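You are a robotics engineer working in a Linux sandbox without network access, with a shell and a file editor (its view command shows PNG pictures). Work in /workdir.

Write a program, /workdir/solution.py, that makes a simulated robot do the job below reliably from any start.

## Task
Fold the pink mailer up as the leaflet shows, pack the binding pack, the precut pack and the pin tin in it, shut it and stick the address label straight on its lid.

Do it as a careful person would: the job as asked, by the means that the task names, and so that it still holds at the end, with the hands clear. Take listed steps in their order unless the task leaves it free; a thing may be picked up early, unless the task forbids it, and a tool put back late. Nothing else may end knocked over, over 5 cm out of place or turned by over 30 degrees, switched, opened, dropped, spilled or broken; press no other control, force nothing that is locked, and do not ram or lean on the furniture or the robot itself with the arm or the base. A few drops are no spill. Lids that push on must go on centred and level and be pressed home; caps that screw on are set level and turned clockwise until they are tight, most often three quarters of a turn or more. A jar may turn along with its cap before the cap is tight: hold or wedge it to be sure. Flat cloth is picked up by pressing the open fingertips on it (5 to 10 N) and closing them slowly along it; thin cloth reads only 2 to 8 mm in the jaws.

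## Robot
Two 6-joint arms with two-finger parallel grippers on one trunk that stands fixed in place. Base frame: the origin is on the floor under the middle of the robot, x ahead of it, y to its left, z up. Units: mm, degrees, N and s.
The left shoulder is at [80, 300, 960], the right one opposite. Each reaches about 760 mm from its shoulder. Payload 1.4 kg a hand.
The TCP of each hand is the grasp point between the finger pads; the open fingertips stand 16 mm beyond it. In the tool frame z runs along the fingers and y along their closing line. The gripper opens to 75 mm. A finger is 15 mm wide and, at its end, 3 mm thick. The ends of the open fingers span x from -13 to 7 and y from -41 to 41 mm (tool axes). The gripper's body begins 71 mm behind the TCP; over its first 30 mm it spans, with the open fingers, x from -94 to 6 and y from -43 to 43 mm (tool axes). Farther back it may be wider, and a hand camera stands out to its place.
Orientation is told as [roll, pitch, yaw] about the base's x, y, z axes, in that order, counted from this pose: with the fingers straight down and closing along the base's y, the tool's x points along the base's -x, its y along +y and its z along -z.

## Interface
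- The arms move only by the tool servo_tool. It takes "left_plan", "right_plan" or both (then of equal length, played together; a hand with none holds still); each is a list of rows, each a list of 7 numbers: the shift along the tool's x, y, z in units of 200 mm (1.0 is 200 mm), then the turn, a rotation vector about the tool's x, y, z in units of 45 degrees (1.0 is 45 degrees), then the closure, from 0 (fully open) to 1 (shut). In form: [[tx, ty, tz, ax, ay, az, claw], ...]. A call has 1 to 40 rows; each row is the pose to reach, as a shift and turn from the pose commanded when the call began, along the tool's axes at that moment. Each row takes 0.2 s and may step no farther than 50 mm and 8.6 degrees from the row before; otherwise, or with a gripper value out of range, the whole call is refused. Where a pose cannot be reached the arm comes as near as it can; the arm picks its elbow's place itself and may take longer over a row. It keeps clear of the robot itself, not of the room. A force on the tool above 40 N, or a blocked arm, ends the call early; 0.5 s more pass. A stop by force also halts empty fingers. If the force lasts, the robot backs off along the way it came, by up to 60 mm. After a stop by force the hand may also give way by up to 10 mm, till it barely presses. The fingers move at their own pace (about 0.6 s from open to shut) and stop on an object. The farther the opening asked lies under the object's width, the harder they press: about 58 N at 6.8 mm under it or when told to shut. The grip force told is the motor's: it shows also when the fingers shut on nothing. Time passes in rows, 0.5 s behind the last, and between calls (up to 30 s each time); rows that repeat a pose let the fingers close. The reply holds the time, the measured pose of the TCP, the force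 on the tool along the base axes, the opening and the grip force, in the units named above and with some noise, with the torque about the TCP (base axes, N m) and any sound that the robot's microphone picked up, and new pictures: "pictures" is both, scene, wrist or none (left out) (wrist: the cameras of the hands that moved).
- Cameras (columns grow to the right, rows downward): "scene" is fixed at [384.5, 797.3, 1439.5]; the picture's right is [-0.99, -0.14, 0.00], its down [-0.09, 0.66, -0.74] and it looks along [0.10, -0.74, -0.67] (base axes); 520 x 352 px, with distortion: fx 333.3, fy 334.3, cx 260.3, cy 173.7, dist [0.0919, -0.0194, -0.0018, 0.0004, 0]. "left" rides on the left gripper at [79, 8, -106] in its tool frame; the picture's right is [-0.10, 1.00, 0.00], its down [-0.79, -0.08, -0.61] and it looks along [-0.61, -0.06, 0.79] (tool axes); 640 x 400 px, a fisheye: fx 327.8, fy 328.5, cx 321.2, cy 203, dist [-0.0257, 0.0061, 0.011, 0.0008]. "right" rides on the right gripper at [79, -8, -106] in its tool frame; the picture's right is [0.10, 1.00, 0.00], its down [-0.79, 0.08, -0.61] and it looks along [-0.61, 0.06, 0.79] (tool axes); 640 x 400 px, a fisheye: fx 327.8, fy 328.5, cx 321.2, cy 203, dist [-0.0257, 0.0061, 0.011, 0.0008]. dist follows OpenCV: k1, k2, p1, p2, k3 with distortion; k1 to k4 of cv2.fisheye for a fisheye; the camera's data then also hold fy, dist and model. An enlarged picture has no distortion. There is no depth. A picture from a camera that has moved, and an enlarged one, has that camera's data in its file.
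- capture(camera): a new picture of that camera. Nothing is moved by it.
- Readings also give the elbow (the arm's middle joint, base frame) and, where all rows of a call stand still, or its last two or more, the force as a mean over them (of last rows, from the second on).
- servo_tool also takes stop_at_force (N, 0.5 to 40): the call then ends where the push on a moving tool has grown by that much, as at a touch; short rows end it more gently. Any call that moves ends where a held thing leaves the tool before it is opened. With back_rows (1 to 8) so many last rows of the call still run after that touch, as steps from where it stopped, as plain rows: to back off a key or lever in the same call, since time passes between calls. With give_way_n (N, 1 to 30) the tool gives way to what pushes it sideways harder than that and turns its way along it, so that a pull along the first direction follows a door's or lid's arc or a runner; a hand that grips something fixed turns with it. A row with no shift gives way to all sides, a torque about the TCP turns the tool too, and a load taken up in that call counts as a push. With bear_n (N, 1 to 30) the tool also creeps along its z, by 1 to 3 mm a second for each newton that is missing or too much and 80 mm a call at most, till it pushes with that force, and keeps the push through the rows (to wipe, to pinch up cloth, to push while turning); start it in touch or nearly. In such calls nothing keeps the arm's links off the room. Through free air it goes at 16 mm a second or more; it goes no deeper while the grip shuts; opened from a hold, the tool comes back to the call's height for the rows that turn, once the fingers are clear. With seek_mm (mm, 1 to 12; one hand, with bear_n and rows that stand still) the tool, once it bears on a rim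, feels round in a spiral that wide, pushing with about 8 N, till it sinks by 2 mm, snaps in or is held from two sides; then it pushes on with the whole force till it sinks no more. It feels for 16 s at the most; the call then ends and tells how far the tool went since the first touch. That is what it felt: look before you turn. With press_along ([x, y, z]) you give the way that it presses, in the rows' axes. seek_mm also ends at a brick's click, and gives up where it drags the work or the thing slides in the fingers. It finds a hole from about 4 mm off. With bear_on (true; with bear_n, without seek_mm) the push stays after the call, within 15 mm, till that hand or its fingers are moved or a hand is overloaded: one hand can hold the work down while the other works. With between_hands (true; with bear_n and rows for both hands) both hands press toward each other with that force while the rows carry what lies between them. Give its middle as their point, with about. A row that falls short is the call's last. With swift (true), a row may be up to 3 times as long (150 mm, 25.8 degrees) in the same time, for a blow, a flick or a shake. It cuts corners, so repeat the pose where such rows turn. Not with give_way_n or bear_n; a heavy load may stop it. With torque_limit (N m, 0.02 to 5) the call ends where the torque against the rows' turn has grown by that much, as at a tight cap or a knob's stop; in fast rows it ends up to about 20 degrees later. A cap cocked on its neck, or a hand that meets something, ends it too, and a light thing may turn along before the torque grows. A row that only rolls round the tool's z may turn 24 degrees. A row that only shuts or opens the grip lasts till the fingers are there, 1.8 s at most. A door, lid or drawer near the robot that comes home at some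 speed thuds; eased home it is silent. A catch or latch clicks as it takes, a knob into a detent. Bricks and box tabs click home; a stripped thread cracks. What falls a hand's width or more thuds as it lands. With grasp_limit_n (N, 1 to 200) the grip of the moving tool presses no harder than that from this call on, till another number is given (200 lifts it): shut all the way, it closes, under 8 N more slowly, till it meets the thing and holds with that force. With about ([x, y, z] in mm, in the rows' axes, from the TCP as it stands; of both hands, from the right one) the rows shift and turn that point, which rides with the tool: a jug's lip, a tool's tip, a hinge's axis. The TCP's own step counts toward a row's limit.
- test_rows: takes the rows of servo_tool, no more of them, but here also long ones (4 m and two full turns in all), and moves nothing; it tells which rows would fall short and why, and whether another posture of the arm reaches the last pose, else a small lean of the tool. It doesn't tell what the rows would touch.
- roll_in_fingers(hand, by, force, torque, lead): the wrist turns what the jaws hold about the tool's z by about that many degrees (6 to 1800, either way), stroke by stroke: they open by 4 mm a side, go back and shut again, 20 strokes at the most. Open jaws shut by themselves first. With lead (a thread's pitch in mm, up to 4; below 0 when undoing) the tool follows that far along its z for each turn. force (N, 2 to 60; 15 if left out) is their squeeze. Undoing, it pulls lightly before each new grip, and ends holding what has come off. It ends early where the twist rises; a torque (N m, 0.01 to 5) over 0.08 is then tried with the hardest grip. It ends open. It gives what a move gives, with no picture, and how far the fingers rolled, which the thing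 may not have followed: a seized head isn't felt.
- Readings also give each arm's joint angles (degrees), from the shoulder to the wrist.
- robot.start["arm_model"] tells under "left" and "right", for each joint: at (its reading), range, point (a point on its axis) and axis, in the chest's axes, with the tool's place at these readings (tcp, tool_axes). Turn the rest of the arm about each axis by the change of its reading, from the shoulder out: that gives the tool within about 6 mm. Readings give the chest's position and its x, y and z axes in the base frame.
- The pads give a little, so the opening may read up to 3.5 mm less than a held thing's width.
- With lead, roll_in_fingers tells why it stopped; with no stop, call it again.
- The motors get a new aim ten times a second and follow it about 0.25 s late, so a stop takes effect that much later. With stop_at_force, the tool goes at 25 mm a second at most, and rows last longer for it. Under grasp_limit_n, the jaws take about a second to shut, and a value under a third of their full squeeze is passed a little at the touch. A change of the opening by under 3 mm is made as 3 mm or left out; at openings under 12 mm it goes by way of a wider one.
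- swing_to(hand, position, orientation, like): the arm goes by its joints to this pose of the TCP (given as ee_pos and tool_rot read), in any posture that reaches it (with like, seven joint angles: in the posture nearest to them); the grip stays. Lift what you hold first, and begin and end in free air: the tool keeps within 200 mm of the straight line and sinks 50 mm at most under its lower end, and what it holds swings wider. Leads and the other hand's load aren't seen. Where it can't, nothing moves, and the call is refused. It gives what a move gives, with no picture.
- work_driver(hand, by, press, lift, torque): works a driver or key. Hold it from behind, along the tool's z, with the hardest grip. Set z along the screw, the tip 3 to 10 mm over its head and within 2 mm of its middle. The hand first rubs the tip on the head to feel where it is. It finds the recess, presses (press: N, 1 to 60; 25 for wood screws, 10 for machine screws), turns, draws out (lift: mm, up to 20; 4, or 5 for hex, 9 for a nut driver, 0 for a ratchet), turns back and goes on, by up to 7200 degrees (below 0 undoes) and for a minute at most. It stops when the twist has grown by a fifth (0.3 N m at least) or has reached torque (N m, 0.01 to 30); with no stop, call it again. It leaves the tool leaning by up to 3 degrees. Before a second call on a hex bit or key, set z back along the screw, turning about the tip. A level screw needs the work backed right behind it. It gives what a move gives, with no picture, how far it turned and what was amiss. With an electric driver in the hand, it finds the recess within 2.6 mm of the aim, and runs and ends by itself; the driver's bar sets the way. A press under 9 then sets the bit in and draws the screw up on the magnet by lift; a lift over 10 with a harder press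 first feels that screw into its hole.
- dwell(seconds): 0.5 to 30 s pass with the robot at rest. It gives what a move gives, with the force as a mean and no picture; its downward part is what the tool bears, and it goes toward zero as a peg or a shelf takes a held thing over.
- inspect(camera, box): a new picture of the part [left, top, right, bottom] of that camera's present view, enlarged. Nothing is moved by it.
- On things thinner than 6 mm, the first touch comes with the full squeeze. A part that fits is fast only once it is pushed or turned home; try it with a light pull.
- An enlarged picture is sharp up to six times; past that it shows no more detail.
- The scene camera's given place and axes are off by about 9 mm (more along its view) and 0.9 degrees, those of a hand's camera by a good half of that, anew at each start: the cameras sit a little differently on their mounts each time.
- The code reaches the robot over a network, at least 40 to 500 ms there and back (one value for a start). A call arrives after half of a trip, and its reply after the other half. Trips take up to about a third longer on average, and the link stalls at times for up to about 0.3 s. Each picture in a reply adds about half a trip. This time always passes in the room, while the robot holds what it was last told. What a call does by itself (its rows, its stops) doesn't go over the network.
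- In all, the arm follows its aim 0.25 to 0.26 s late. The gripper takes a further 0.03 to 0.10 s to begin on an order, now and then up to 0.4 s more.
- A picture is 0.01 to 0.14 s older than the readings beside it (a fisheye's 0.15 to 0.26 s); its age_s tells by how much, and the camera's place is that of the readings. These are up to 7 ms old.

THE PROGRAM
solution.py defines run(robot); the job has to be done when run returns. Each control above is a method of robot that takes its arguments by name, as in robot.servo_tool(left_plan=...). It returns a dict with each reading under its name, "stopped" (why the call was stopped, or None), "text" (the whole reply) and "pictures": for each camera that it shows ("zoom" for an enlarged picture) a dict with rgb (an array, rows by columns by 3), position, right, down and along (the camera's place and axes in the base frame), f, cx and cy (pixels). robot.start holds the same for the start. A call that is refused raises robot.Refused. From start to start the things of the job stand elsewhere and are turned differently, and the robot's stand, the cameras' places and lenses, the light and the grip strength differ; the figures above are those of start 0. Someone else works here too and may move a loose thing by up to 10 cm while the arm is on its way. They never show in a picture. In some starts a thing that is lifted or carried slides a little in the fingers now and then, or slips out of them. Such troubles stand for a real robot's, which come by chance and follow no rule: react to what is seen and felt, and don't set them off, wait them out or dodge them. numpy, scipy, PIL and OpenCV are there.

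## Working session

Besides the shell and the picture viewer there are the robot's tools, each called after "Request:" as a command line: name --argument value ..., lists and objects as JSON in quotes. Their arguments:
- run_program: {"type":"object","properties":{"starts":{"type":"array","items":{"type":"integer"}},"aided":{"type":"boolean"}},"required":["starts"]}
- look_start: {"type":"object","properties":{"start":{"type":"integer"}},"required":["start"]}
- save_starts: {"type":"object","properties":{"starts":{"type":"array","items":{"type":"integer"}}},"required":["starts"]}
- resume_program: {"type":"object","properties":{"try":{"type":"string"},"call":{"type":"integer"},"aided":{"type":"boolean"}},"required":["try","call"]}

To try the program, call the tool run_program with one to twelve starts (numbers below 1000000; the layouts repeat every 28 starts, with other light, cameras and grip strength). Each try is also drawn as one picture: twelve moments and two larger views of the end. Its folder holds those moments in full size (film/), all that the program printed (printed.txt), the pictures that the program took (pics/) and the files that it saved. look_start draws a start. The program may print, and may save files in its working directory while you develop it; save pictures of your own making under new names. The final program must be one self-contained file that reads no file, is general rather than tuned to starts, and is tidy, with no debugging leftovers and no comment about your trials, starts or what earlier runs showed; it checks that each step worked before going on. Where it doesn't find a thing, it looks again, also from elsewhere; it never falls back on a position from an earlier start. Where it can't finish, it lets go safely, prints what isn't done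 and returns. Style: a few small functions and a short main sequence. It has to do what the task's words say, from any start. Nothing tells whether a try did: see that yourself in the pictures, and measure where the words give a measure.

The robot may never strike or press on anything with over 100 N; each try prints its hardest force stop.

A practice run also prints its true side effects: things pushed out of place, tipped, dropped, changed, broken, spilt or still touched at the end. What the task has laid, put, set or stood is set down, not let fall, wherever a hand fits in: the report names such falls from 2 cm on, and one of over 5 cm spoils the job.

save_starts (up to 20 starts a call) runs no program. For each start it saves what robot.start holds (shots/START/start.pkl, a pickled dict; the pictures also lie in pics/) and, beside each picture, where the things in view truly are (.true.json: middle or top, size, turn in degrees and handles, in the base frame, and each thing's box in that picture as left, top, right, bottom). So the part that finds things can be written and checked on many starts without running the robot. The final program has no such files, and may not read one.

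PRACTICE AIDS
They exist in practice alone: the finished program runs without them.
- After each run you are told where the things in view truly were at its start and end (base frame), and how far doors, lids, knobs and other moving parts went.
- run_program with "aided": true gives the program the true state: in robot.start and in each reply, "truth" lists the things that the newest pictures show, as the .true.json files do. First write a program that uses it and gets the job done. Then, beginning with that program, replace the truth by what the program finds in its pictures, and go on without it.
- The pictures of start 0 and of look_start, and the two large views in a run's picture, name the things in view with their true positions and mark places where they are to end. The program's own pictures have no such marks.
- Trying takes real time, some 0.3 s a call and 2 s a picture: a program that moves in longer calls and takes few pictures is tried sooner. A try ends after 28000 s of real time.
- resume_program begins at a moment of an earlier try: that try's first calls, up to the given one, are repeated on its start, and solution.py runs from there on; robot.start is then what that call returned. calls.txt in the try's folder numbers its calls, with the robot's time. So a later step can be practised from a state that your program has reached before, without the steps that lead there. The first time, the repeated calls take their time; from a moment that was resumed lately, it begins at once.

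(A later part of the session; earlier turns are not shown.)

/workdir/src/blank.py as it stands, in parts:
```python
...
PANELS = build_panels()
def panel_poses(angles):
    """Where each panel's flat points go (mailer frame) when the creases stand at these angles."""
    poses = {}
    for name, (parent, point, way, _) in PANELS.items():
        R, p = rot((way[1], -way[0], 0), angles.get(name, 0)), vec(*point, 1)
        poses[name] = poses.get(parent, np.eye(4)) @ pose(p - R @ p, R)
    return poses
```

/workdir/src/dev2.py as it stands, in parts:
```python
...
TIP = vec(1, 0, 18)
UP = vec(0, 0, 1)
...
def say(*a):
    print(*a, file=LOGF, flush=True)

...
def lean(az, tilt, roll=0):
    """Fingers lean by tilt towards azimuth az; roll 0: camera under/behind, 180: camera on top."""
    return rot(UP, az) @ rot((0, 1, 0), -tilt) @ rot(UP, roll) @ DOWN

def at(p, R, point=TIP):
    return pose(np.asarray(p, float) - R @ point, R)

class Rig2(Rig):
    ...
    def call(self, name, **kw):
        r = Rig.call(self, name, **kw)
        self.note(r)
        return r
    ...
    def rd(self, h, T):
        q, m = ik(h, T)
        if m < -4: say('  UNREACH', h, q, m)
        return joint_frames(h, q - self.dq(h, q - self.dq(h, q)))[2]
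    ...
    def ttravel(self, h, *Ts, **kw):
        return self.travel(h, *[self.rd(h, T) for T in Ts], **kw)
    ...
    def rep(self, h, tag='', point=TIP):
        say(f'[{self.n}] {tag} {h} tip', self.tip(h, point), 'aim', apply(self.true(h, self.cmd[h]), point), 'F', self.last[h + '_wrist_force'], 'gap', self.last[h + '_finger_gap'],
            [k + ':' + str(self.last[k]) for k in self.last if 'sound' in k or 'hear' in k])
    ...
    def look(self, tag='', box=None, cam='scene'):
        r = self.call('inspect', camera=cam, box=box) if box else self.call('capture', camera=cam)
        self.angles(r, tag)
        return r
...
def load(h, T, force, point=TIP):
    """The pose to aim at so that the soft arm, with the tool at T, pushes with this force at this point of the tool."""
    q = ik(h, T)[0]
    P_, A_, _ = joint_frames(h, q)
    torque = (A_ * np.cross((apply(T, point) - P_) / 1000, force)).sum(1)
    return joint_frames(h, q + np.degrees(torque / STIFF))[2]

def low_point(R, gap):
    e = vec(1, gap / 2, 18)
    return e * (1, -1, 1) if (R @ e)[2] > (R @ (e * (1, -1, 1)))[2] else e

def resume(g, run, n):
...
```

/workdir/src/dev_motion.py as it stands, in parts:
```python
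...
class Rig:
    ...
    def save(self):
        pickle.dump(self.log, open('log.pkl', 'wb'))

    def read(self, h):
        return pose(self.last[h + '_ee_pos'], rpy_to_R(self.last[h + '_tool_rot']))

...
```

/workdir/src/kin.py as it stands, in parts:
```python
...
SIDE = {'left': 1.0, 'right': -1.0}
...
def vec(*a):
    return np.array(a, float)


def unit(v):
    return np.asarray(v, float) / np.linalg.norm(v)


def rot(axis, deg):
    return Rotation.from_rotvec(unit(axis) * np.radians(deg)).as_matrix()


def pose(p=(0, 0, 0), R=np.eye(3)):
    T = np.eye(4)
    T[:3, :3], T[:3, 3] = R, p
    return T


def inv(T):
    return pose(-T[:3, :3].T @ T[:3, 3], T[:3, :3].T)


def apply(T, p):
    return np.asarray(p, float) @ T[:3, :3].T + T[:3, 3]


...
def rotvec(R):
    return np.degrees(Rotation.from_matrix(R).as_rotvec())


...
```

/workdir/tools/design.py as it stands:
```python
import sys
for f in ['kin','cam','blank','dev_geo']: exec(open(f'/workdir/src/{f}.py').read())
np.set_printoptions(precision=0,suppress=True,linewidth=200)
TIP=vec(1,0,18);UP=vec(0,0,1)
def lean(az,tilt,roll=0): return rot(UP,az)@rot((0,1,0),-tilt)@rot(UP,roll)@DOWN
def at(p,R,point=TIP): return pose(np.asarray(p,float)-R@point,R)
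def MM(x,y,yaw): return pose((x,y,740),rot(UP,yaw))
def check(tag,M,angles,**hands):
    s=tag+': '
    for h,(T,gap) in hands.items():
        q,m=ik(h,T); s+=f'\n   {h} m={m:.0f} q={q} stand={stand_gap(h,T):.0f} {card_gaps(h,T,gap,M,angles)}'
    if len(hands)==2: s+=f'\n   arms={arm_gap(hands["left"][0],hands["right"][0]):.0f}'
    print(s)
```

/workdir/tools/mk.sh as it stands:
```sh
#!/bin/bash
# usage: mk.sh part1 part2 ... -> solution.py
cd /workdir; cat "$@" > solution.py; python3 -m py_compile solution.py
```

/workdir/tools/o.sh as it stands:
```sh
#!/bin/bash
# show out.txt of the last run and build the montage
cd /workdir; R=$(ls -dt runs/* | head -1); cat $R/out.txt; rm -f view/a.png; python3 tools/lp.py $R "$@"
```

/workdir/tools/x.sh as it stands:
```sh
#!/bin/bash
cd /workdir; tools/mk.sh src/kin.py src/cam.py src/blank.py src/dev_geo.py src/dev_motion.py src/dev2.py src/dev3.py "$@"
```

View /workdir/view/a.png

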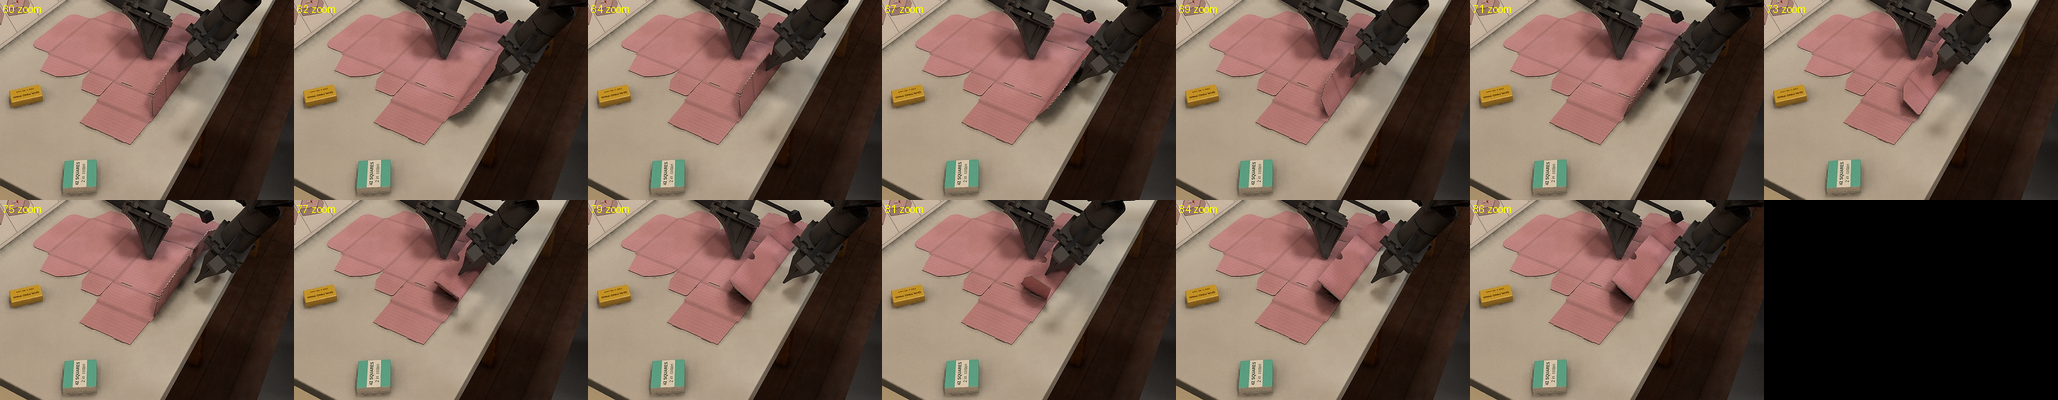

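```bash
cd /workdir
cat > src/dev3.py <<'EOF'

def way(g, paths, step=30.0, turn=7.0, hold=0, **kw):
    """paths: hand -> list of (true pose, gap mm or None); equal lengths."""
    hands = list(paths)
    prev = {h: (g.cmd[h], g.claw[h]) for h in hands}
    seq = {h: [] for h in hands}
    for k in range(len(paths[hands[0]])):
        goal = {h: (g.rd(h, paths[h][k][0]), prev[h][1] if paths[h][k][1] is None else 1 - paths[h][k][1] / 75) for h in hands}
        n = 1
        for h in hands:
            D = inv(prev[h][0]) @ goal[h][0]
            n = max(n, int(np.ceil(max(np.linalg.norm(D[:3, 3]) / step, np.linalg.norm(rotvec(D[:3, :3])) / turn))))
        for h in hands:
            D = inv(prev[h][0]) @ goal[h][0]
            rv = np.radians(rotvec(D[:3, :3]))
            seq[h] += [(prev[h][0] @ pose(D[:3, 3] * i / n, Rotation.from_rotvec(rv * i / n).as_matrix()), prev[h][1] + (goal[h][1] - prev[h][1]) * i / n) for i in range(1, n + 1)]
        prev = goal
    for h in hands:
        seq[h] += [seq[h][-1]] * hold
    for a in range(0, len(seq[hands[0]]), 40):
        plans = {}
        for h in hands:
            plans[h + '_plan'] = [[float(v) for v in (*(inv(g.cmd[h]) @ T)[:3, 3] / 200, *rotvec((inv(g.cmd[h]) @ T)[:3, :3]) / 45, np.clip(c, 0, 1))] for T, c in seq[h][a:a + 40]]
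            g.cmd[h], g.claw[h] = seq[h][a:a + 40][-1]
        r = g.call('servo_tool', **plans, **kw)
        short = [k + ': ' + str(r[k]) for k in r if 'out of reach' in k or 'short' in k]
        if r['stopped'] or short:
            say('  STOPPED', r['stopped'], short)
            for h in hands:
                g.cmd[h] = g.read(h)
            break
    return r

def go(g, h, *items, **kw):
    return way(g, {h: [i if isinstance(i, tuple) else (i, None) for i in items]}, **kw)

def lifted(T, dz):
    return pose(T[:3, 3] + (0, 0, dz), T[:3, :3])

def backed(T, d):
    return T @ pose((0, 0, -d))

def press(g, h, T, force=15, gap=0):
    g.ttravel(h, lifted(T, 70), claw=1 - gap / 75)
    go(g, h, lifted(T, 15), step=20)
    go(g, h, T, load(h, T, (0, 0, -force)), step=10, hold=1)

def unpress(g, h, T, up=70):
    go(g, h, T, lifted(T, 15), lifted(T, up), step=20)

def slide(g, h, M0, M1, spot, yaw0, force=8, tilt=0):
    turn = (rotvec(M1[:3, :3] @ M0[:3, :3].T)[2] + 180) % 360 - 180
    p0, p1 = apply(M0, (*spot, 2)), apply(M1, (*spot, 2))
    Ts = [at(p0 + (p1 - p0) * t, lean(yaw0 + turn * t, tilt)) for t in np.linspace(0, 1, 21)]
    press(g, h, Ts[0], force, 75)
    drag = unit(p1 - p0 + 1e-6) * 0.45 * force
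    go(g, h, *[load(h, T, drag + (0, 0, -force)) for T in Ts], load(h, Ts[-1], (0, 0, -force)), step=15, hold=1)
    g.rep(h, 'slid')
    unpress(g, h, Ts[-1])

class Crease:
    """x: outward along the flat flap, y: towards the side it folds to."""
    def __init__(self, M, name, along=0, angles={}):
        parent, point, w, _ = PANELS[name]
        F = M @ panel_poses(angles)[parent]
        p = vec(*point, 1) + along * vec(abs(w[1]), abs(w[0]), 0)
        self.o, self.x, self.y = apply(F, p), F[:3, :3] @ vec(*w, 0), F[:3, 2]
        self.az = np.degrees(np.arctan2(-self.x[1], -self.x[0]))
    def dir(self, a):
        return self.x * np.cos(np.radians(a)) + self.y * np.sin(np.radians(a))
    def p(self, x, y):
        return self.o + self.x * x + self.y * y
    def arc(self, a, r, behind=0):
        return self.o + self.dir(a) * r - self.dir(a + 90) * behind

def flick(g, h, C, L, roll, top=55, gap=30):
    R = lean(C.az, 7, roll); e = low_point(R, gap)
    A = lambda p: at(p, R, e)
    arc = lambda a, N, f: load(h, A(C.arc(a, L, 1)), -N * C.dir(a) + f * C.dir(a + 90), e)
    g.ttravel(h, A(C.p(L + 8, 70)), claw=1 - gap / 75)
    go(g, h, A(C.p(L + 8, 14)), step=20)
    go(g, h, load(h, A(C.p(L + 8, -1)), (0, 0, -1.5), e), step=8)
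    go(g, h, arc(0, 7, -1.5), step=8, hold=1); g.rep(h, 'pushed', e)
    go(g, h, *[arc(a, 6, 1) for a in range(0, top + 1, 5)]); g.rep(h, 'up', e); g.look('flick', None, h)
    go(g, h, A(C.arc(top - 12, L + 20)), A(C.p(L + 25, L * 0.7)), step=12, hold=1); g.look('off', None, h)
EOF
sed -i 's#src/dev2.py#src/dev2.py src/dev3.py#' tools/x.sh
cat > /tmp/d2.py <<'EOF'
exec(open('/workdir/tools/design.py').read())
for xc in (400,460):
  M=MM(xc,20,0); W=lambda *p: apply(M,p)
  for roll in (90,-90):
    H=at(W(0,-35,2),lean(90,50,roll))
    check(f'{xc} {roll} flick',M,{},left=(at(W(0,295,0),lean(-90,7,roll)),30),right=(H,0))
    for a,t in ((65,55),(100,40),(140,25)):
      c,s=np.cos(np.radians(a)),np.sin(np.radians(a))
      check(f'{a}',M,{'back':a},left=(at(W(0,58.5+45*c+3*s,45*s-3*c),lean(-90,t,-roll)),0),right=(H,0))
EOF
python3 /tmp/d2.py
```

```text
400 90 flick: 
   left m=51 q=[ -6.  41. 102.  37.  83.  -6.] stand=137 {'tuck': (0, 31), 'table': (-2, 28)}
   right m=-25 q=[  26.   41.  129.  -18.   46. -143.] stand=131 {'base': (0, 14), 'front': (8, 12), 'table': (0, 14)}
   arms=305
65: 
   left m=-46 q=[   9.   33.  133.    1.   36. -164.] stand=140 {'back': (0, 17), 'lid': (5, 3), 'left wing': (51, 3)}
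   right m=-25 q=[  26.   41.  129.  -18.   46. -143.] stand=131 {'base': (0, 14), 'front': (8, 12), 'table': (0, 14)}
   arms=118
100: 
   left m=-36 q=[  20.   27.  129.    8.   53. -154.] stand=140 {'back': (0, 22), 'lid': (9, 19)}
   right m=-25 q=[  26.   41.  129.  -18.   46. -143.] stand=131 {'base': (0, 14), 'front': (8, 12), 'table': (0, 14)}
   arms=94
140: 
   left m=-29 q=[  31.   29.  120.   17.   69. -147.] stand=140 {'back': (0, 29), 'lid': (13, 29)}
   right m=-25 q=[  26.   41.  129.  -18.   46. -143.] stand=131 {'base': (0, 14), 'front': (8, 12), 'tuck': (90, -2), 'table': (0, 14)}
   arms=62
400 -90 flick: 
   left m=-55 q=[ -7.  27. 128.  26.  83. 173.] stand=140 {'tuck': (0, 31), 'table': (-2, 28)}
   right m=42 q=[ 20.  51. 104.   2.  44.  30.] stand=137 {'base': (0, 14), 'front': (8, 12), 'table': (0, 14)}
   arms=305
65: 
   left m=34 q=[  7.  45. 107.  18.  36.  12.] stand=137 {'back': (0, 17), 'lid': (5, 3), 'right wing': (51, 3)}
   right m=42 q=[ 20.  51. 104.   2.  44.  30.] stand=137 {'base': (0, 14), 'front': (8, 12), 'table': (0, 14)}
   arms=118
100: 
   left m=50 q=[ 16.  40. 104.  23.  52.  20.] stand=138 {'back': (0, 22), 'lid': (9, 19)}
   right m=42 q=[ 20.  51. 104.   2.  44.  30.] stand=137 {'base': (0, 14), 'front': (8, 12), 'table': (0, 14)}
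   arms=94
140: 
   left m=57 q=[25. 43. 95. 31. 67. 27.] stand=138 {'back': (0, 29), 'lid': (13, 29)}
   right m=42 q=[ 20.  51. 104.   2.  44.  30.] stand=137 {'base': (0, 14), 'front': (8, 12), 'table': (0, 14)}
   arms=62
460 90 flick: 
   left m=41 q=[-5. 52. 81. 47. 83. -5.] stand=197 {'tuck': (0, 31), 'table': (-2, 28)}
   right m=-30 q=[  22.   47.  113.   -5.   45. -148.] stand=193 {'base': (0, 14), 'front': (8, 12), 'table': (0, 14)}
   arms=305
65: 
   left m=-49 q=[   8.   41.  116.   12.   36. -167.] stand=200 {'back': (0, 17), 'lid': (5, 3), 'left wing': (51, 3)}
   right m=-30 q=[  22.   47.  113.   -5.   45. -148.] stand=193 {'base': (0, 14), 'front': (8, 12), 'table': (0, 14)}
   arms=118
100: 
   left m=-40 q=[  17.   36.  113.   18.   52. -158.] stand=200 {'back': (0, 22), 'lid': (9, 19)}
   right m=-30 q=[  22.   47.  113.   -5.   45. -148.] stand=193 {'base': (0, 14), 'front': (8, 12), 'table': (0, 14)}
   arms=94
140: 
   left m=-33 q=[  26.   38.  104.   26.   68. -151.] stand=200 {'back': (0, 29), 'lid': (13, 29)}
   right m=-30 q=[  22.   47.  113.   -5.   45. -148.] stand=193 {'base': (0, 14), 'front': (8, 12), 'tuck': (90, 0), 'table': (0, 14)}
   arms=62
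460 -90 flick: 
   left m=-56 q=[ -6.  36. 111.  33.  83. 174.] stand=200 {'tuck': (0, 31), 'table': (-2, 28)}
   right m=41 q=[18. 60. 84. 16. 43. 27.] stand=197 {'base': (0, 14), 'front': (8, 12), 'table': (0, 14)}
   arms=305
65: 
   left m=33 q=[ 6. 55. 86. 30. 35. 11.] stand=197 {'back': (0, 17), 'lid': (5, 3), 'right wing': (51, 3)}
   right m=41 q=[18. 60. 84. 16. 43. 27.] stand=197 {'base': (0, 14), 'front': (8, 12), 'table': (0, 14)}
   arms=118
100: 
   left m=42 q=[14. 51. 83. 35. 51. 18.] stand=198 {'back': (0, 22), 'lid': (9, 19)}
   right m=41 q=[18. 60. 84. 16. 43. 27.] stand=197 {'base': (0, 14), 'front': (8, 12), 'table': (0, 14)}
   arms=94
140: 
   left m=31 q=[22. 55. 73. 43. 67. 24.] stand=198 {'back': (0, 29), 'lid': (13, 29)}
   right m=41 q=[18. 60. 84. 16. 43. 27.] stand=197 {'base': (0, 14), 'front': (8, 12), 'table': (0, 14)}
   arms=62
```

```bash
cd /workdir && cat > /tmp/d2.py <<'EOF'
exec(open('/workdir/tools/design.py').read())
for xc in (400,460):
  M=MM(xc,20,0); W=lambda *p: apply(M,p)
  for v,z,t,az,ang in ((283,5,48,-80,{'tuck':20}),(265,60,60,-72,{'tuck':22,'lid':7,'back':9}),(238,125,72,-68,{'tuck':25,'lid':20,'back':24}),(180,105,72,-70,{'tuck':15,'lid':14,'back':35}),(130,70,70,-75,{'tuck':15,'back':47}),(90,36,60,-85,{'tuck':15,'back':55})):
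    check(f'{v} {z}',M,ang,left=(at(W(0,v,z),lean(az,t,90)),0))
EOF
python3 /tmp/d2.py
cat > exp/e14.py <<'EOF'
def run(robot):
    g = Rig2(robot, 19)
    B = [160, 100, 400, 340]
    try:
        g.ttravel('right', at((330, -250, 900), lean(20, 20, 0)), claw=1)
        slide(g, 'left', g.M(), pose((400, 30, 740), rot(UP, 0)), (0, 40), -80)
        g.ttravel('left', at((400, 300, 900), lean(-90, 7, 90)))
        g.look('moved', B)
        M = g.M(); W = lambda *p: apply(M, p); yaw = g.parts['pink mailer']['yaw']
        H = at(W(0, -32, 4), lean(yaw + 90, 52, -90))
        press(g, 'right', H); g.rep('right'); g.look('held', B)
        M = g.M()
        flick(g, 'left', Crease(M, 'tuck'), 56.3, 90)
        A = lambda v, z, t, az: at(W(0, v, z), lean(yaw + az, t, 90))
        go(g, 'left', (A(310, 30, 48, -80), 0), A(305, 6, 48, -80), A(279, 6, 48, -80), step=10, hold=1); g.look('under', B)
        for w in ((265, 60, 60, -72), (236, 125, 72, -68), (180, 108, 72, -70), (130, 72, 70, -75), (90, 38, 60, -85)):
            go(g, 'left', A(*w), step=12, hold=1); g.rep('left'); g.look(str(w), B)
        C = Crease(M, 'back')
        for a0, a1 in ((60, 100), (100, 125), (125, 142)):
            go(g, 'left', *[load('left', at(C.arc(a, 45, 4), lean(C.az, np.interp(a, (60, 140), (58, 28)), 90)), (1 + a / 50) * C.dir(a + 90)) for a in np.linspace(a0, a1, 6)], hold=2)
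            g.rep('left'); g.look(a1, B)
        g.call('dwell', seconds=10)
        go(g, 'left', *[at(C.arc(a, 45, 4), lean(C.az, np.interp(a, (60, 140), (58, 28)), 90)) for a in np.linspace(140, 60, 9)], hold=2)
        g.look('free', B)
    finally:
        g.save()
EOF
tools/x.sh exp/e14.py
```

```text
283 5: 
   left m=41 q=[-22.  52.  97.  44.  43. -18.] stand=120 {'tuck': (1, 16), 'table': (2, 18)}
265 60: 
   left m=29 q=[-24.  45. 105.  41.  31. -12.] stand=104 {'tuck': (1, 12)}
238 125: 
   left m=16 q=[-23.  35. 114.  36.  18.  -5.] stand=98 {}
180 105: 
   left m=17 q=[-14.  34. 126.   3.  19.  19.] stand=98 {'lid': (3, 18), 'tuck': (8, 15)}
130 70: 
   left m=20 q=[ -5.  40. 126. -12.  22.  28.] stand=106 {'lid': (0, 6), 'tuck': (44, 0)}
90 36: 
   left m=29 q=[  4.  45. 113.   6.  31.  18.] stand=127 {'back': (1, 19), 'lid': (5, 0), 'right wing': (53, 4)}
283 5: 
   left m=36 q=[-19.  61.  78.  51.  43. -13.] stand=180 {'tuck': (1, 16), 'table': (2, 18)}
265 60: 
   left m=28 q=[-21.  52.  89.  43.  30.  -6.] stand=164 {'tuck': (1, 12)}
238 125: 
   left m=16 q=[-20.  42. 101.  31.  18.   6.] stand=157 {}
180 105: 
   left m=18 q=[-12.  41. 111.   4.  20.  25.] stand=157 {'lid': (3, 18), 'tuck': (8, 15)}
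130 70: 
   left m=21 q=[ -4.  47. 110.  -4.  23.  29.] stand=166 {'lid': (0, 6), 'tuck': (44, 0)}
90 36: 
   left m=29 q=[ 4. 54. 94. 17. 31. 17.] stand=187 {'back': (1, 19), 'lid': (5, 0), 'right wing': (53, 4)}
```

Request:
run_program --starts '[19]' --aided true

```text
start 19: the program ran to its end; ended at 69 s after 41 calls; force stops 0; side effects: none; picture: runs/020_start19/film.png
truly, at the start (base frame, mm): pink mailer middle [411.0, 90.0, 741.0], turned -89.0 degrees; binding pack middle [485.0, -311.0, 748.0], turned 176.0 degrees; pink mailer inside top [415.0, 90.0, 742.0], turned -89.0 degrees; precut pack middle [427.0, 412.0, 748.0], turned -58.0 degrees; pin tin middle [625.0, 305.0, 748.0], turned 48.0 degrees; address label middle [595.0, -123.0, 815.0], turned -109.0 degrees; pink mailer left front ear middle [321.0, 205.0, 741.0], turned to -0.0 degrees (shut 90.0, open 0.0); pink mailer right front ear middle [324.0, -28.0, 741.0], turned to -0.0 degrees (shut 90.0, open 0.0); pink mailer left outer wall middle [409.0, 214.0, 741.0], turned to -0.0 degrees (shut 90.0, open 0.0); pink mailer left wall top middle [409.0, 247.0, 741.0], turned to 0.0 degrees (shut 90.0, open 0.0); pink mailer right wall top middle [413.0, -68.0, 741.0], turned to 0.0 degrees (shut 90.0, open 0.0); pink mailer right inner wall middle [413.0, -101.0, 741.0], turned to 0.0 degrees (shut 90.0, open 0.0); pink mailer front wall middle [321.0, 88.0, 741.0], turned to 0.0 degrees (shut 90.0, open 0.0); pink mailer right outer wall middle [412.0, -35.0, 741.0], turned to -0.0 degrees (shut 90.0, open 0.0); pink mailer left inner wall middle [408.0, 280.0, 741.0], turned to 0.0 degrees (shut 90.0, open 0.0); pink mailer left back ear middle [497.0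, 208.0, 741.0], turned to 0.0 degrees (shut 90.0, open 0.0)
truly, at the end (base frame, mm): pink mailer middle [356.0, 62.0, 741.0], turned -77.0 degrees; pink mailer inside top [360.0, 63.0, 742.0], turned -77.0 degrees; precut pack middle [427.0, 412.0, 748.0], turned -58.0 degrees; pin tin middle [625.0, 305.0, 748.0], turned 48.0 degrees; address label middle [595.0, -123.0, 815.0], turned -109.0 degrees; pink mailer left back ear middle [417.0, 195.0, 741.0], turned to 0.0 degrees (shut 90.0, open 0.0); pink mailer back wall middle [444.0, 82.0, 741.0], turned to -0.0 degrees (shut 90.0, open 0.0); pink mailer front wall middle [269.0, 43.0, 741.0], turned to 0.0 degrees (shut 90.0, open 0.0); pink mailer left lid wing middle [508.0, 207.0, 741.0], turned to 0.1 degrees (shut 90.0, open 0.0); pink mailer lid middle [530.0, 101.0, 741.0], turned to 0.0 degrees (shut 90.0, open 0.0); pink mailer left outer wall middle [329.0, 184.0, 741.0], turned to -0.0 degrees (shut 90.0, open 0.0); pink mailer right outer wall middle [383.0, -59.0, 741.0], turned to -0.0 degrees (shut 90.0, open 0.0); pink mailer right front ear middle [296.0, -71.0, 741.0], turned to 0.0 degrees (shut 90.0, open 0.0); pink mailer left wall top middle [322.0, 216.0, 741.0], turned to 0.0 degrees (shut 90.0, open 0.0); pink mailer left front ear middle [245.0, 157.0, 741.0], turned to 0.0 degrees (shut 90.0, open 0.0); pink mailer right wall top middle [390.0, -92.0, 741.0], turned to 0.0 degrees (shut 90.0, open 0.0)
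truly, parts that move: pink mailer left front ear turns from 90 (shut) to 0 (open) degrees: -0 at the start, -0 to -0 on the way, 0 at the end; pink mailer right front ear turns from 90 (shut) to 0 (open) degrees: -0 at the start, -0 to -0 on the way, 0 at the end; pink mailer left outer wall turns from 90 (shut) to 0 (open) degrees: -0 at the start, -0 to -0 on the way, -0 at the end; pink mailer left wall top turns from 90 (shut) to 0 (open) degrees: 0 at the start, 0 to 0 on the way, 0 at the end; pink mailer right wall top turns from 90 (shut) to 0 (open) degrees: 0 at the start, 0 to 0 on the way, 0 at the end; pink mailer right inner wall turns from 90 (shut) to 0 (open) degrees: 0 at the start, 0 to 0 on the way, 0 at the end; pink mailer front wall turns from 90 (shut) to 0 (open) degrees: 0 at the start, 0 to 0 on the way, 0 at the end; pink mailer right outer wall turns from 90 (shut) to 0 (open) degrees: -0 at the start, -0 to -0 on the way, -0 at the end
  UNREACHABLE right [ 60.  30. 130. -15. 125. 125.] -6.530163772537804
  short: ['right hand out of reach, approached as far as the arm can: row 38 (row 38: joint 6 at its end (1 is at the shoulder); short by 7.0 mm and 3.0 degrees)']
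  stopped: None
  UNREACHABLE left [ 18.  77.  20.  90.  87. -61.] -2.557128613659529
```

```bash
cd /workdir && tools/o.sh 5 0.55
```

```text
[5] slid left tip [402.4  70.8 742.7] aim [392.5  79.2 722.4] F [0.5, 1.8, 8.6] gap 74.9 []
[8] moved [([381.0, 72.0, 741.0], -78.0, 0)] {}
  UNREACH right [ 61.7  27.7 132.1 -19.5 126.9 125.9] -7.943224629274397
  UNREACH right [ 61.7  39.7 132.  -31.3 126.9 125.9] -7.943224629274397
  STOPPED None ['right hand out of reach, approached as far as the arm can: row 1 (row 1: joint 6 at its end (1 is at the shoulder); short by 8.0 mm and 1.0 degrees)']
  UNREACH right [ 61.7  43.2 131.4 -34.2 126.9 125.9] -7.943224629274397
  UNREACH right [ 61.7  47.9 134.2 -24.1 121.5 122.9] -4.896299531638832
  STOPPED None ['right hand out of reach, approached as far as the arm can: row 2 (row 2: joint 6 at its end (1 is at the shoulder); short by 9.0 mm and 1.0 degrees)']
[11]  right tip [358.7  55.3 800.5] aim [358.7  55.3 800.5] F [-0.5, -0.9, 2.0] gap 0.0 []
[12] held [([381.0, 72.0, 741.0], -78.0, 0)] {}
  UNREACH left [ 18.3  80.5  13.8  91.8  86.5 -59.9] -75.4039592525296
  UNREACH left [ 18.3  85.3  13.8  87.   86.5 -59.9] -71.94021096460051
  UNREACH left [ 20.1  88.9  13.8  92.7  82.6 -60.4] -4.678789976368307
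[16] pushed left tip [520.9 171.2 742.3] aim [495.2 164.9 720.2] F [-3.5, 2.7, 6.8] gap 30.4 []
  UNREACH left [ 20.   86.8  13.8  92.6  83.3 -60.2] -4.608741478689126
  UNREACH left [ 20.   86.6  13.8  93.2  83.3 -60.1] -5.1850440442888726
  UNREACH left [ 20.1  86.4  13.8  93.7  83.2 -60. ] -5.702739605865929
  UNREACH left [ 20.1  86.3  13.8  94.2  83.2 -59.9] -6.157090739963223
  UNREACH left [ 20.2  86.1  13.8  94.5  83.2 -59.7] -6.543920615542447
  UNREACH left [ 20.3  85.8  13.8  94.8  83.2 -59.5] -6.815294084943275
  UNREACH left [ 20.4  85.5  14.2  94.9  83.2 -59.3] -6.892739583756736
  UNREACH left [ 20.5  85.2  14.3  95.   83.3 -59.1] -6.9898155676375495
  UNREACH left [ 20.6  85.   14.4  95.   83.4 -58.8] -7.03751623465763
  STOPPED None ['left hand out of reach, approached as far as the arm can: row 8 (row 8: joint 4 at its end (1 is at the shoulder); short by 3.0 mm and 1.0 degrees)']
[17] up left tip [498.4 169.  744. ] aim [498.4 169.  744. ] F [-1.9, 0.8, 0.3] gap 30.4 []
[18] flick [([356.0, 62.0, 741.0], -77.0, 0)] {'left lid wing': 0.1}
  UNREACH left [ 18.6  81.9  13.8  90.3  86.4 -59.5] -70.39632255783818
  UNREACH left [ 17.5  83.3  13.8  89.1  86.6 -60.6] -80.56430228974284
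[20] off [([356.0, 62.0, 741.0], -77.0, 0)] {'left lid wing': 0.1}
  UNREACH left [ 11.3  90.9  13.8 118.2  65.9 -66.2] -151.78973733185052
  UNREACH left [ 11.5  92.6  13.8 116.5  65.8 -66.1] -149.83432390981392
  UNREACH left [ 12.3  92.6  13.8 116.1  65.3 -65.5] -137.82865284161318
  STOPPED None ['left hand out of reach, approached as far as the arm can: row 2 (row 2: joint 4 at its end (1 is at the shoulder); short by 9.0 mm and 4.0 degrees)']
[22] under [([356.0, 62.0, 741.0], -77.0, 0)] {'left lid wing': 0.1}
  UNREACH left [ 10.1  91.7  13.8 127.5  56.1 -67.2] -140.90826455567372
  STOPPED None ['left hand out of reach, approached as far as the arm can: row 1 (row 1: joint 4 at its end (1 is at the shoulder); short by 4.0 mm and 2.0 degrees)']
[23]  left tip [501.7 181.3 762.5] aim [501.7 181.3 762.5] F [8.0, -2.9, -2.0] gap 0.0 []
[24] (265, 60, 60, -72) [([356.0, 62.0, 741.0], -77.0, 0)] {'left lid wing': 0.1}
  UNREACH left [  9.3  90.6  13.8 141.6  49.3 -73.8] -134.67164879504043
  STOPPED None ['left hand out of reach, approached as far as the arm can: row 1 (row 1: joint 4 at its end (1 is at the shoulder); short by 5.0 mm and 2.0 degrees)']
[25]  left tip [492.6 182.  764.7] aim [492.6 182.  764.7] F [1.0, -0.9, 0.0] gap 0.0 []
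[26] (236, 125, 72, -68) [([356.0, 62.0, 741.0], -77.0, 0)] {'left lid wing': 0.1}
  UNREACH left [ 11.5  91.9  13.8 140.2  49.1 -73.7] -110.48151182437789
  STOPPED None ['left hand out of reach, approached as far as the arm can: row 1 (row 1: joint 4 at its end (1 is at the shoulder); short by 8.0 mm and 3.0 degrees)']
[27]  left tip [489.8 181.2 765.6] aim [489.8 181.2 765.6] F [2.2, -1.0, -0.5] gap 0.0 []
[28] (180, 108, 72, -70) [([356.0, 62.0, 741.0], -77.0, 0)] {'left lid wing': 0.1}
  UNREACH left [ 14.6  94.4  13.8 135.9  51.4 -73.1] -91.0320619541194
  STOPPED None ['left hand out of reach, approached as far as the arm can: row 1 (row 1: joint 4 at its end (1 is at the shoulder); short by 4.0 mm and 2.0 degrees)']
[29]  left tip [481.1 180.  768. ] aim [481.1 180.  768. ] F [9.3, -2.4, -0.7] gap 0.0 []
[30] (130, 72, 70, -75) [([356.0, 62.0, 741.0], -77.0, 0)] {'left lid wing': 0.1}
  UNREACH left [ 19.7  94.1  13.8 126.4  58.8 -69.6] -71.01433473676252
  STOPPED None ['left hand out of reach, approached as far as the arm can: row 1 (row 1: joint 4 at its end (1 is at the shoulder); short by 6.0 mm and 3.0 degrees)']
[31]  left tip [475.6 179.8 770.3] aim [475.6 179.8 770.3] F [-7.6, 2.1, 1.2] gap 0.0 []
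[32] (90, 38, 60, -85) [([356.0, 62.0, 741.0], -77.0, 0)] {'left lid wing': 0.1}
  UNREACH left [ 21.8  93.4  13.8 127.2  61.8 -71. ] -39.168399347659204
  UNREACH left [ 22.4  92.3  13.8 125.2  62.3 -69.1] -37.22806476942651
  UNREACH left [ 23.1  91.2  13.8 123.2  62.8 -67.2] -35.220502299203645
  UNREACH left [ 23.8  90.3  13.8 121.1  63.4 -65.2] -33.13169390484575
  UNREACH left [ 24.6  89.4  13.8 118.9  64.1 -63.2] -30.94877993766238
  UNREACH left [ 25.4  88.7  13.8 116.7  64.8 -61.2] -28.660716807524295
  STOPPED None ['left hand out of reach, approached as far as the arm can: row 1 (row 1: joint 4 at its end (1 is at the shoulder); short by 15.0 mm and 5.0 degrees)']
[33]  left tip [472.6 179.3 769.9] aim [472.6 179.3 769.9] F [1.3, -0.8, -0.5] gap 0.0 []
[34] 100 [([356.0, 62.0, 741.0], -77.0, 0)] {'left lid wing': 0.1}
  UNREACH left [ 25.4  88.7  13.8 116.7  64.8 -61.2] -28.660716807524295
  UNREACH left [ 26.   88.2  13.8 115.2  65.4 -60. ] -27.173352377980905
  UNREACH left [ 26.5  87.8  13.8 113.6  65.9 -58.8] -25.640008796635016
  UNREACH left [ 27.1  87.5  13.8 112.1  66.6 -57.6] -24.059718424793914
  UNREACH left [ 27.6  87.2  13.8 110.4  67.3 -56.4] -22.432091732788763
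  UNREACH left [ 28.2  86.9  13.8 108.8  68.  -55.2] -20.75735779392045
  STOPPED None ['left hand out of reach, approached as far as the arm can: row 1 (row 1: joint 4 at its end (1 is at the shoulder); short by 16.0 mm and 4.0 degrees)']
[35]  left tip [460.9 177.5 768.1] aim [460.9 177.5 768.1] F [3.1, 0.0, -1.8] gap 0.0 []
[36] 125 [([356.0, 62.0, 741.0], -77.0, 0)] {'left lid wing': 0.1}
  UNREACH left [ 28.2  86.9  13.8 108.8  68.  -55.2] -20.75735779392045
  UNREACH left [ 28.6  86.8  13.8 107.6  68.5 -54.4] -19.592052122221162
  UNREACH left [ 29.   86.6  13.8 106.4  69.1 -53.7] -18.405808754438226
  UNREACH left [ 29.4  86.5  13.8 105.2  69.7 -52.9] -17.199224578520784
  UNREACH left [ 29.7  86.4  13.8 104.   70.4 -52.2] -15.973040872686795
  UNREACH left [ 30.   81.9  23.3  98.4  70.7 -51.8] -10.364532049674892
  STOPPED None ['left hand out of reach, approached as far as the arm can: row 1 (row 1: joint 4 at its end (1 is at the shoulder); short by 19.0 mm and 3.0 degrees)']
[37]  left tip [453.2 169.6 770.3] aim [453.2 169.6 770.3] F [-7.2, 2.3, 0.3] gap 0.0 []
[38] 142 [([356.0, 62.0, 741.0], -77.0, 0)] {'left lid wing': 0.1}
  UNREACH left [ 29.4  82.2  19.6 100.   71.9 -52.1] -11.950383405540947
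  UNREACH left [ 28.2  85.5  13.8 106.   70.1 -54.3] -18.03103225405107
  UNREACH left [ 27.   86.2  13.8 109.1  68.6 -56.6] -21.07131713154763
  UNREACH left [ 25.9  87.   13.8 112.   67.1 -58.9] -27.82961047223847
  UNREACH left [ 24.8  88.   13.8 115.   65.9 -61.3] -36.39074932608321
  UNREACH left [ 23.8  89.2  13.8 117.8  64.7 -63.7] -44.88179919728191
  UNREACH left [ 22.9  90.5  13.8 120.6  63.8 -66. ] -53.21207893389089
  UNREACH left [ 22.1  92.   13.8 123.2  62.9 -68.4] -61.29563763821295
  UNREACH left [ 21.4  93.5  13.8 125.9  62.2 -70.7] -69.05241696849868
  STOPPED None ['left hand out of reach, approached as far as the arm can: row 2 (row 2: joint 4 at its end (1 is at the shoulder); short by 25.0 mm and 2.0 degrees)']
[41] free [([356.0, 62.0, 741.0], -77.0, 0)] {'left lid wing': 0.1}
14 (1760, 660)
```

View /workdir/view/a.png

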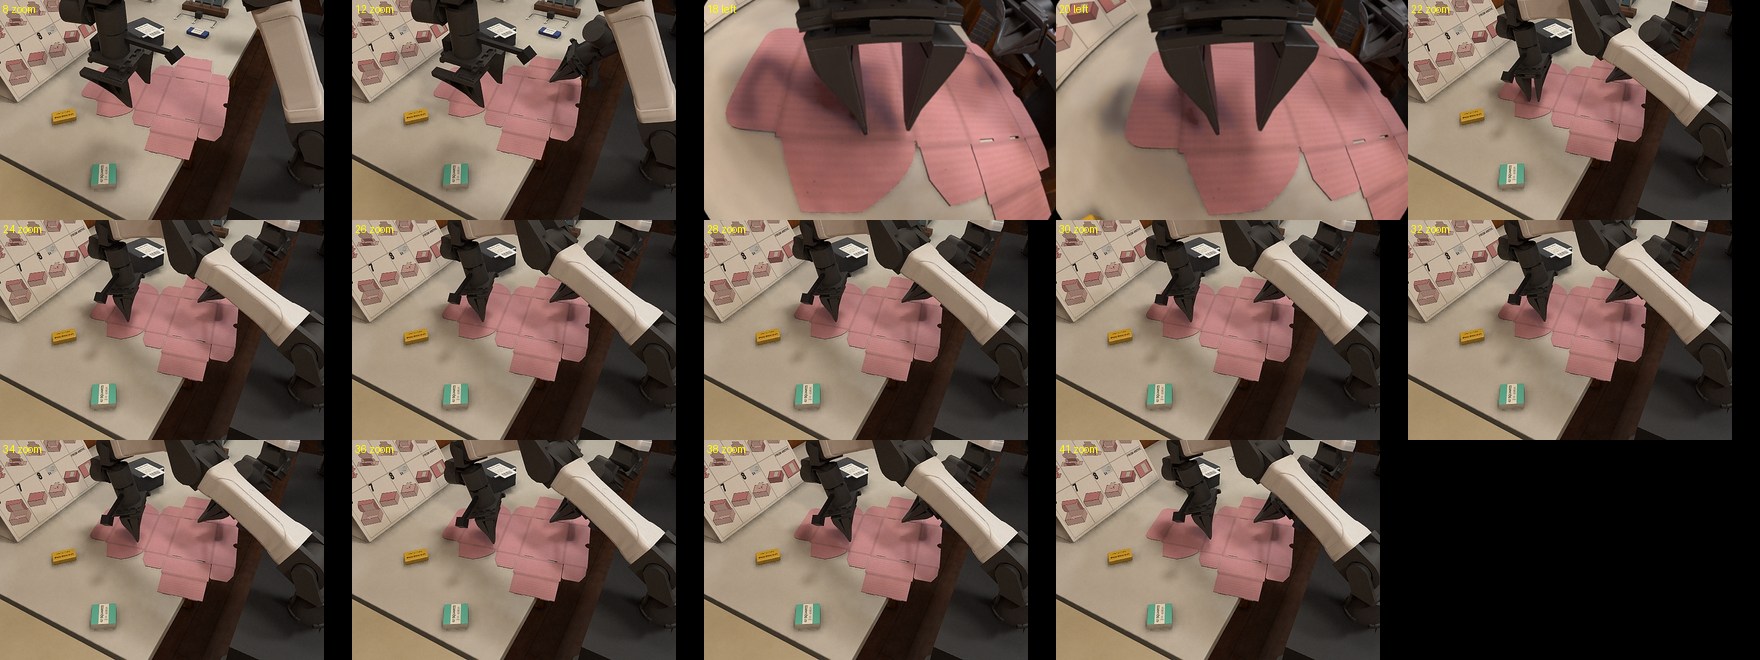

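```bash
cd /workdir && python3 - <<'EOF'
s=open('src/dev3.py').read()
s=s.replace("""            say('  STOPPED', r['stopped'], short)
""","""            say('  STOPPED', r['stopped'], short); raise Abort()
""").replace("def way(","class Abort(Exception): pass\n\ndef way(")
s+='''
def slide2(g, M0, M1, spots, force=6, mu=0.5, tilt=20):
    turn = (rotvec(M1[:3, :3] @ M0[:3, :3].T)[2] + 180) % 360 - 180
    mid = vec(*np.mean(list(spots.values()), 0), 0)
    c0, c1 = apply(M0, mid), apply(M1, mid)
    Ms = [pose(c0 + (c1 - c0) * t, rot(UP, turn * t) @ M0[:3, :3]) @ pose(-mid) for t in np.linspace(0, 1, 21)]
    R = {h: lean(-50 * SIDE[h], tilt) for h in SIDE}
    Ts = {h: [at(apply(M, (*spots[h], 2)), R[h]) for M in Ms] for h in SIDE}
    for h in SIDE: g.ttravel(h, lifted(Ts[h][0], 60), claw=1)
    way(g, {h: [(lifted(Ts[h][0], 15), 0)] for h in SIDE}, step=20)
    way(g, {h: [(Ts[h][0], 0), (load(h, Ts[h][0], (0, 0, -force)), 0)] for h in SIDE}, step=10, hold=1)
    g.look('pressed', None, 'left')
    way(g, {h: [(load(h, b, unit(b[:3, 3] - a[:3, 3]) * mu * force + (0, 0, -force)), 0) for a, b in zip(Ts[h], Ts[h][1:])] for h in SIDE}, step=20, hold=1)
    for h in SIDE: g.rep(h, 'slid'); say('   wanted', apply(Ts[h][-1], TIP))
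    way(g, {h: [(load(h, Ts[h][-1], (0, 0, -force)), 0), (Ts[h][-1], 0), (lifted(Ts[h][-1], 15), 0), (lifted(Ts[h][-1], 70), 0)] for h in SIDE}, step=20)

def run(robot):
    g = Rig2(robot, START)
    if RESUME: resume(g, *RESUME)
    try:
        main(g)
    except Abort:
        say('ABORT')
    finally:
        g.save()

START, RESUME, B = 19, None, [160, 100, 400, 340]
'''
open('src/dev3.py','w').write(s)
s=open('src/dev2.py').read()
s=s.replace("if m < -4: say('  UNREACH', h, q, m)","if m < -6: say('  UNREACH', h, q, m); raise Abort()")
open('src/dev2.py','w').write(s)
s=open('exp/e14.py').read()
s=s.replace("""def run(robot):
    g = Rig2(robot, 19)
    B = [160, 100, 400, 340]
    try:
""","def main(g):\n").replace("""    finally:
        g.save()
""","")
s=s.replace("""        g.ttravel('right', at((330, -250, 900), lean(20, 20, 0)), claw=1)
        slide(g, 'left', g.M(), pose((400, 30, 740), rot(UP, 0)), (0, 40), -80)
""","""        slide2(g, g.M(), pose((400, 30, 740), rot(UP, 0)), {'left': (-117, 88), 'right': (117, -88)})
        g.ttravel('right', at((400, -100, 880), lean(90, 40, -90)))
""")
open('exp/e14.py','w').write(s)
EOF
tools/x.sh exp/e14.py
```

```text
(no output)
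```

Request:
run_program --starts '[19]' --aided true

```text
start 19: the program ran to its end; ended at 48 s after 22 calls; force stops 0; side effects: swap box is still touched; picture: runs/021_start19/film.png
truly, at the start (base frame, mm): pink mailer middle [411.0, 90.0, 741.0], turned -89.0 degrees; binding pack middle [485.0, -311.0, 748.0], turned 176.0 degrees; pink mailer inside top [415.0, 90.0, 742.0], turned -89.0 degrees; precut pack middle [427.0, 412.0, 748.0], turned -58.0 degrees; pin tin middle [625.0, 305.0, 748.0], turned 48.0 degrees; address label middle [595.0, -123.0, 815.0], turned -109.0 degrees; pink mailer left front ear middle [321.0, 205.0, 741.0], turned to -0.0 degrees (shut 90.0, open 0.0); pink mailer right front ear middle [324.0, -28.0, 741.0], turned to -0.0 degrees (shut 90.0, open 0.0); pink mailer left outer wall middle [409.0, 214.0, 741.0], turned to -0.0 degrees (shut 90.0, open 0.0); pink mailer left wall top middle [409.0, 247.0, 741.0], turned to 0.0 degrees (shut 90.0, open 0.0); pink mailer right wall top middle [413.0, -68.0, 741.0], turned to 0.0 degrees (shut 90.0, open 0.0); pink mailer right inner wall middle [413.0, -101.0, 741.0], turned to 0.0 degrees (shut 90.0, open 0.0); pink mailer front wall middle [321.0, 88.0, 741.0], turned to 0.0 degrees (shut 90.0, open 0.0); pink mailer right outer wall middle [412.0, -35.0, 741.0], turned to -0.0 degrees (shut 90.0, open 0.0); pink mailer left inner wall middle [408.0, 280.0, 741.0], turned to 0.0 degrees (shut 90.0, open 0.0); pink mailer left back ear middle [497.0, 208.0, 741.0], turned to 0.0 degrees (shut 90.0, open 0.0)
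truly, at the end (base frame, mm): pink mailer middle [384.0, 28.0, 741.0], turned -24.0 degrees; binding pack middle [485.0, -311.0, 748.0], turned 176.0 degrees; pink mailer inside top [386.0, 32.0, 742.0], turned -24.0 degrees; precut pack middle [427.0, 412.0, 748.0], turned -58.0 degrees; pin tin middle [625.0, 305.0, 748.0], turned 48.0 degrees; address label middle [595.0, -123.0, 815.0], turned -109.0 degrees; pink mailer front wall middle [348.0, -53.0, 741.0], turned to 0.3 degrees (shut 90.0, open 0.0); pink mailer tuck flap middle [492.0, 268.0, 742.0], turned to 0.6 degrees (shut 90.0, open 0.0); pink mailer left front ear middle [242.0, -4.0, 741.0], turned to 0.0 degrees (shut 90.0, open 0.0); pink mailer right front ear middle [455.0, -100.0, 741.0], turned to 0.5 degrees (shut 90.0, open 0.0); pink mailer left outer wall middle [271.0, 79.0, 741.0], turned to 0.2 degrees (shut 90.0, open 0.0); pink mailer right outer wall middle [498.0, -23.0, 741.0], turned to 0.0 degrees (shut 90.0, open 0.0); pink mailer lid middle [457.0, 191.0, 741.0], turned to 0.2 degrees (shut 90.0, open 0.0); pink mailer back wall middle [421.0, 110.0, 741.0], turned to -0.0 degrees (shut 90.0, open 0.0); pink mailer left wall top middle [241.0, 93.0, 741.0], turned to -0.0 degrees (shut 90.0, open 0.0); pink mailer right wall top middle [528.0, -36.0, 741.0], turned to 0.7 degrees (shut 90.0, open 0.0)
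truly, parts that move: pink mailer left front ear turns from 90 (shut) to 0 (open) degrees: -0 at the start, -0 to -0 on the way, 0 at the end; pink mailer right front ear turns from 90 (shut) to 0 (open) degrees: -0 at the start, -0 to 0.6 on the way, 0.5 at the end; pink mailer left outer wall turns from 90 (shut) to 0 (open) degrees: -0 at the start, -7 to 0.2 on the way, 0.2 at the end; pink mailer left wall top turns from 90 (shut) to 0 (open) degrees: 0 at the start, 0 to 0 on the way, -0 at the end; pink mailer right wall top turns from 90 (shut) to 0 (open) degrees: 0 at the start, 0 to 0.7 on the way, 0.7 at the end; pink mailer right inner wall turns from 90 (shut) to 0 (open) degrees: 0 at the start, 0 to 0 on the way, 0 at the end; pink mailer front wall turns from 90 (shut) to 0 (open) degrees: 0 at the start, 0 to 0.3 on the way, 0.3 at the end; pink mailer right outer wall turns from 90 (shut) to 0 (open) degrees: -0 at the start, -0.1 to 0.3 on the way, 0 at the end
```

```bash
cd /workdir && tools/o.sh 5 0.55
```

```text
[5] pressed [([411.0, 90.0, 741.0], -89.0, 0)] {}
[6] slid left tip [284.2 113.7 743.7] aim [263.9 116.3 734.7] F [1.3, 1.2, 3.3] gap 0.0 []
   wanted [283. 118. 742.]
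[6] slid right tip [515.3 -58.8 742.7] aim [514.6 -55.  726.8] F [0.7, -0.6, 4.9] gap 0.0 []
   wanted [517. -58. 742.]
[10] moved [([384.0, 28.0, 741.0], -24.0, 0)] {'right front ear': 0.6, 'right outer wall': -0.1, 'right wall top': 0.7, 'lid': 0.1, 'left back ear': -0.2}
[13]  right tip [371.8  -2.6 746.4] aim [333.3 -43.8 679.7] F [-2.4, -2.3, 17.7] gap 0.0 []
[14] held [([384.0, 28.0, 741.0], -24.0, 0)] {'front wall': 0.3, 'right front ear': 0.6, 'left outer wall': 0.2, 'right outer wall': 0.1, 'right wall top': 0.7, 'right back ear': 0.4}
[18] pushed left tip [500.4 289.4 739.6] aim [480.8 255.9 733.9] F [6.5, 5.4, 0.5] gap 30.4 []
[19] up left tip [499.1 286.3 773.4] aim [477.9 249.8 773.7] F [3.2, 7.0, -0.3] gap 30.8 []
[20] flick [([384.0, 28.0, 741.0], -24.0, 0)] {'tuck flap': 4.4, 'front wall': 0.3, 'lid': 7.5, 'right front ear': 0.5, 'left outer wall': 0.2, 'right outer wall': 0.1, 'back wall': 1.9, 'right lid wing': 0.6}
[22] off [([384.0, 28.0, 741.0], -24.0, 0)] {'front wall': 0.3, 'tuck flap': 0.6, 'right front ear': 0.5, 'left outer wall': 0.2, 'lid': 0.2, 'right wall top': 0.7}
  UNREACH left [-14.2  90.1  13.8 103.8  49.1 -38.7] -23.82123734378291
ABORT
5 (1760, 220)
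```

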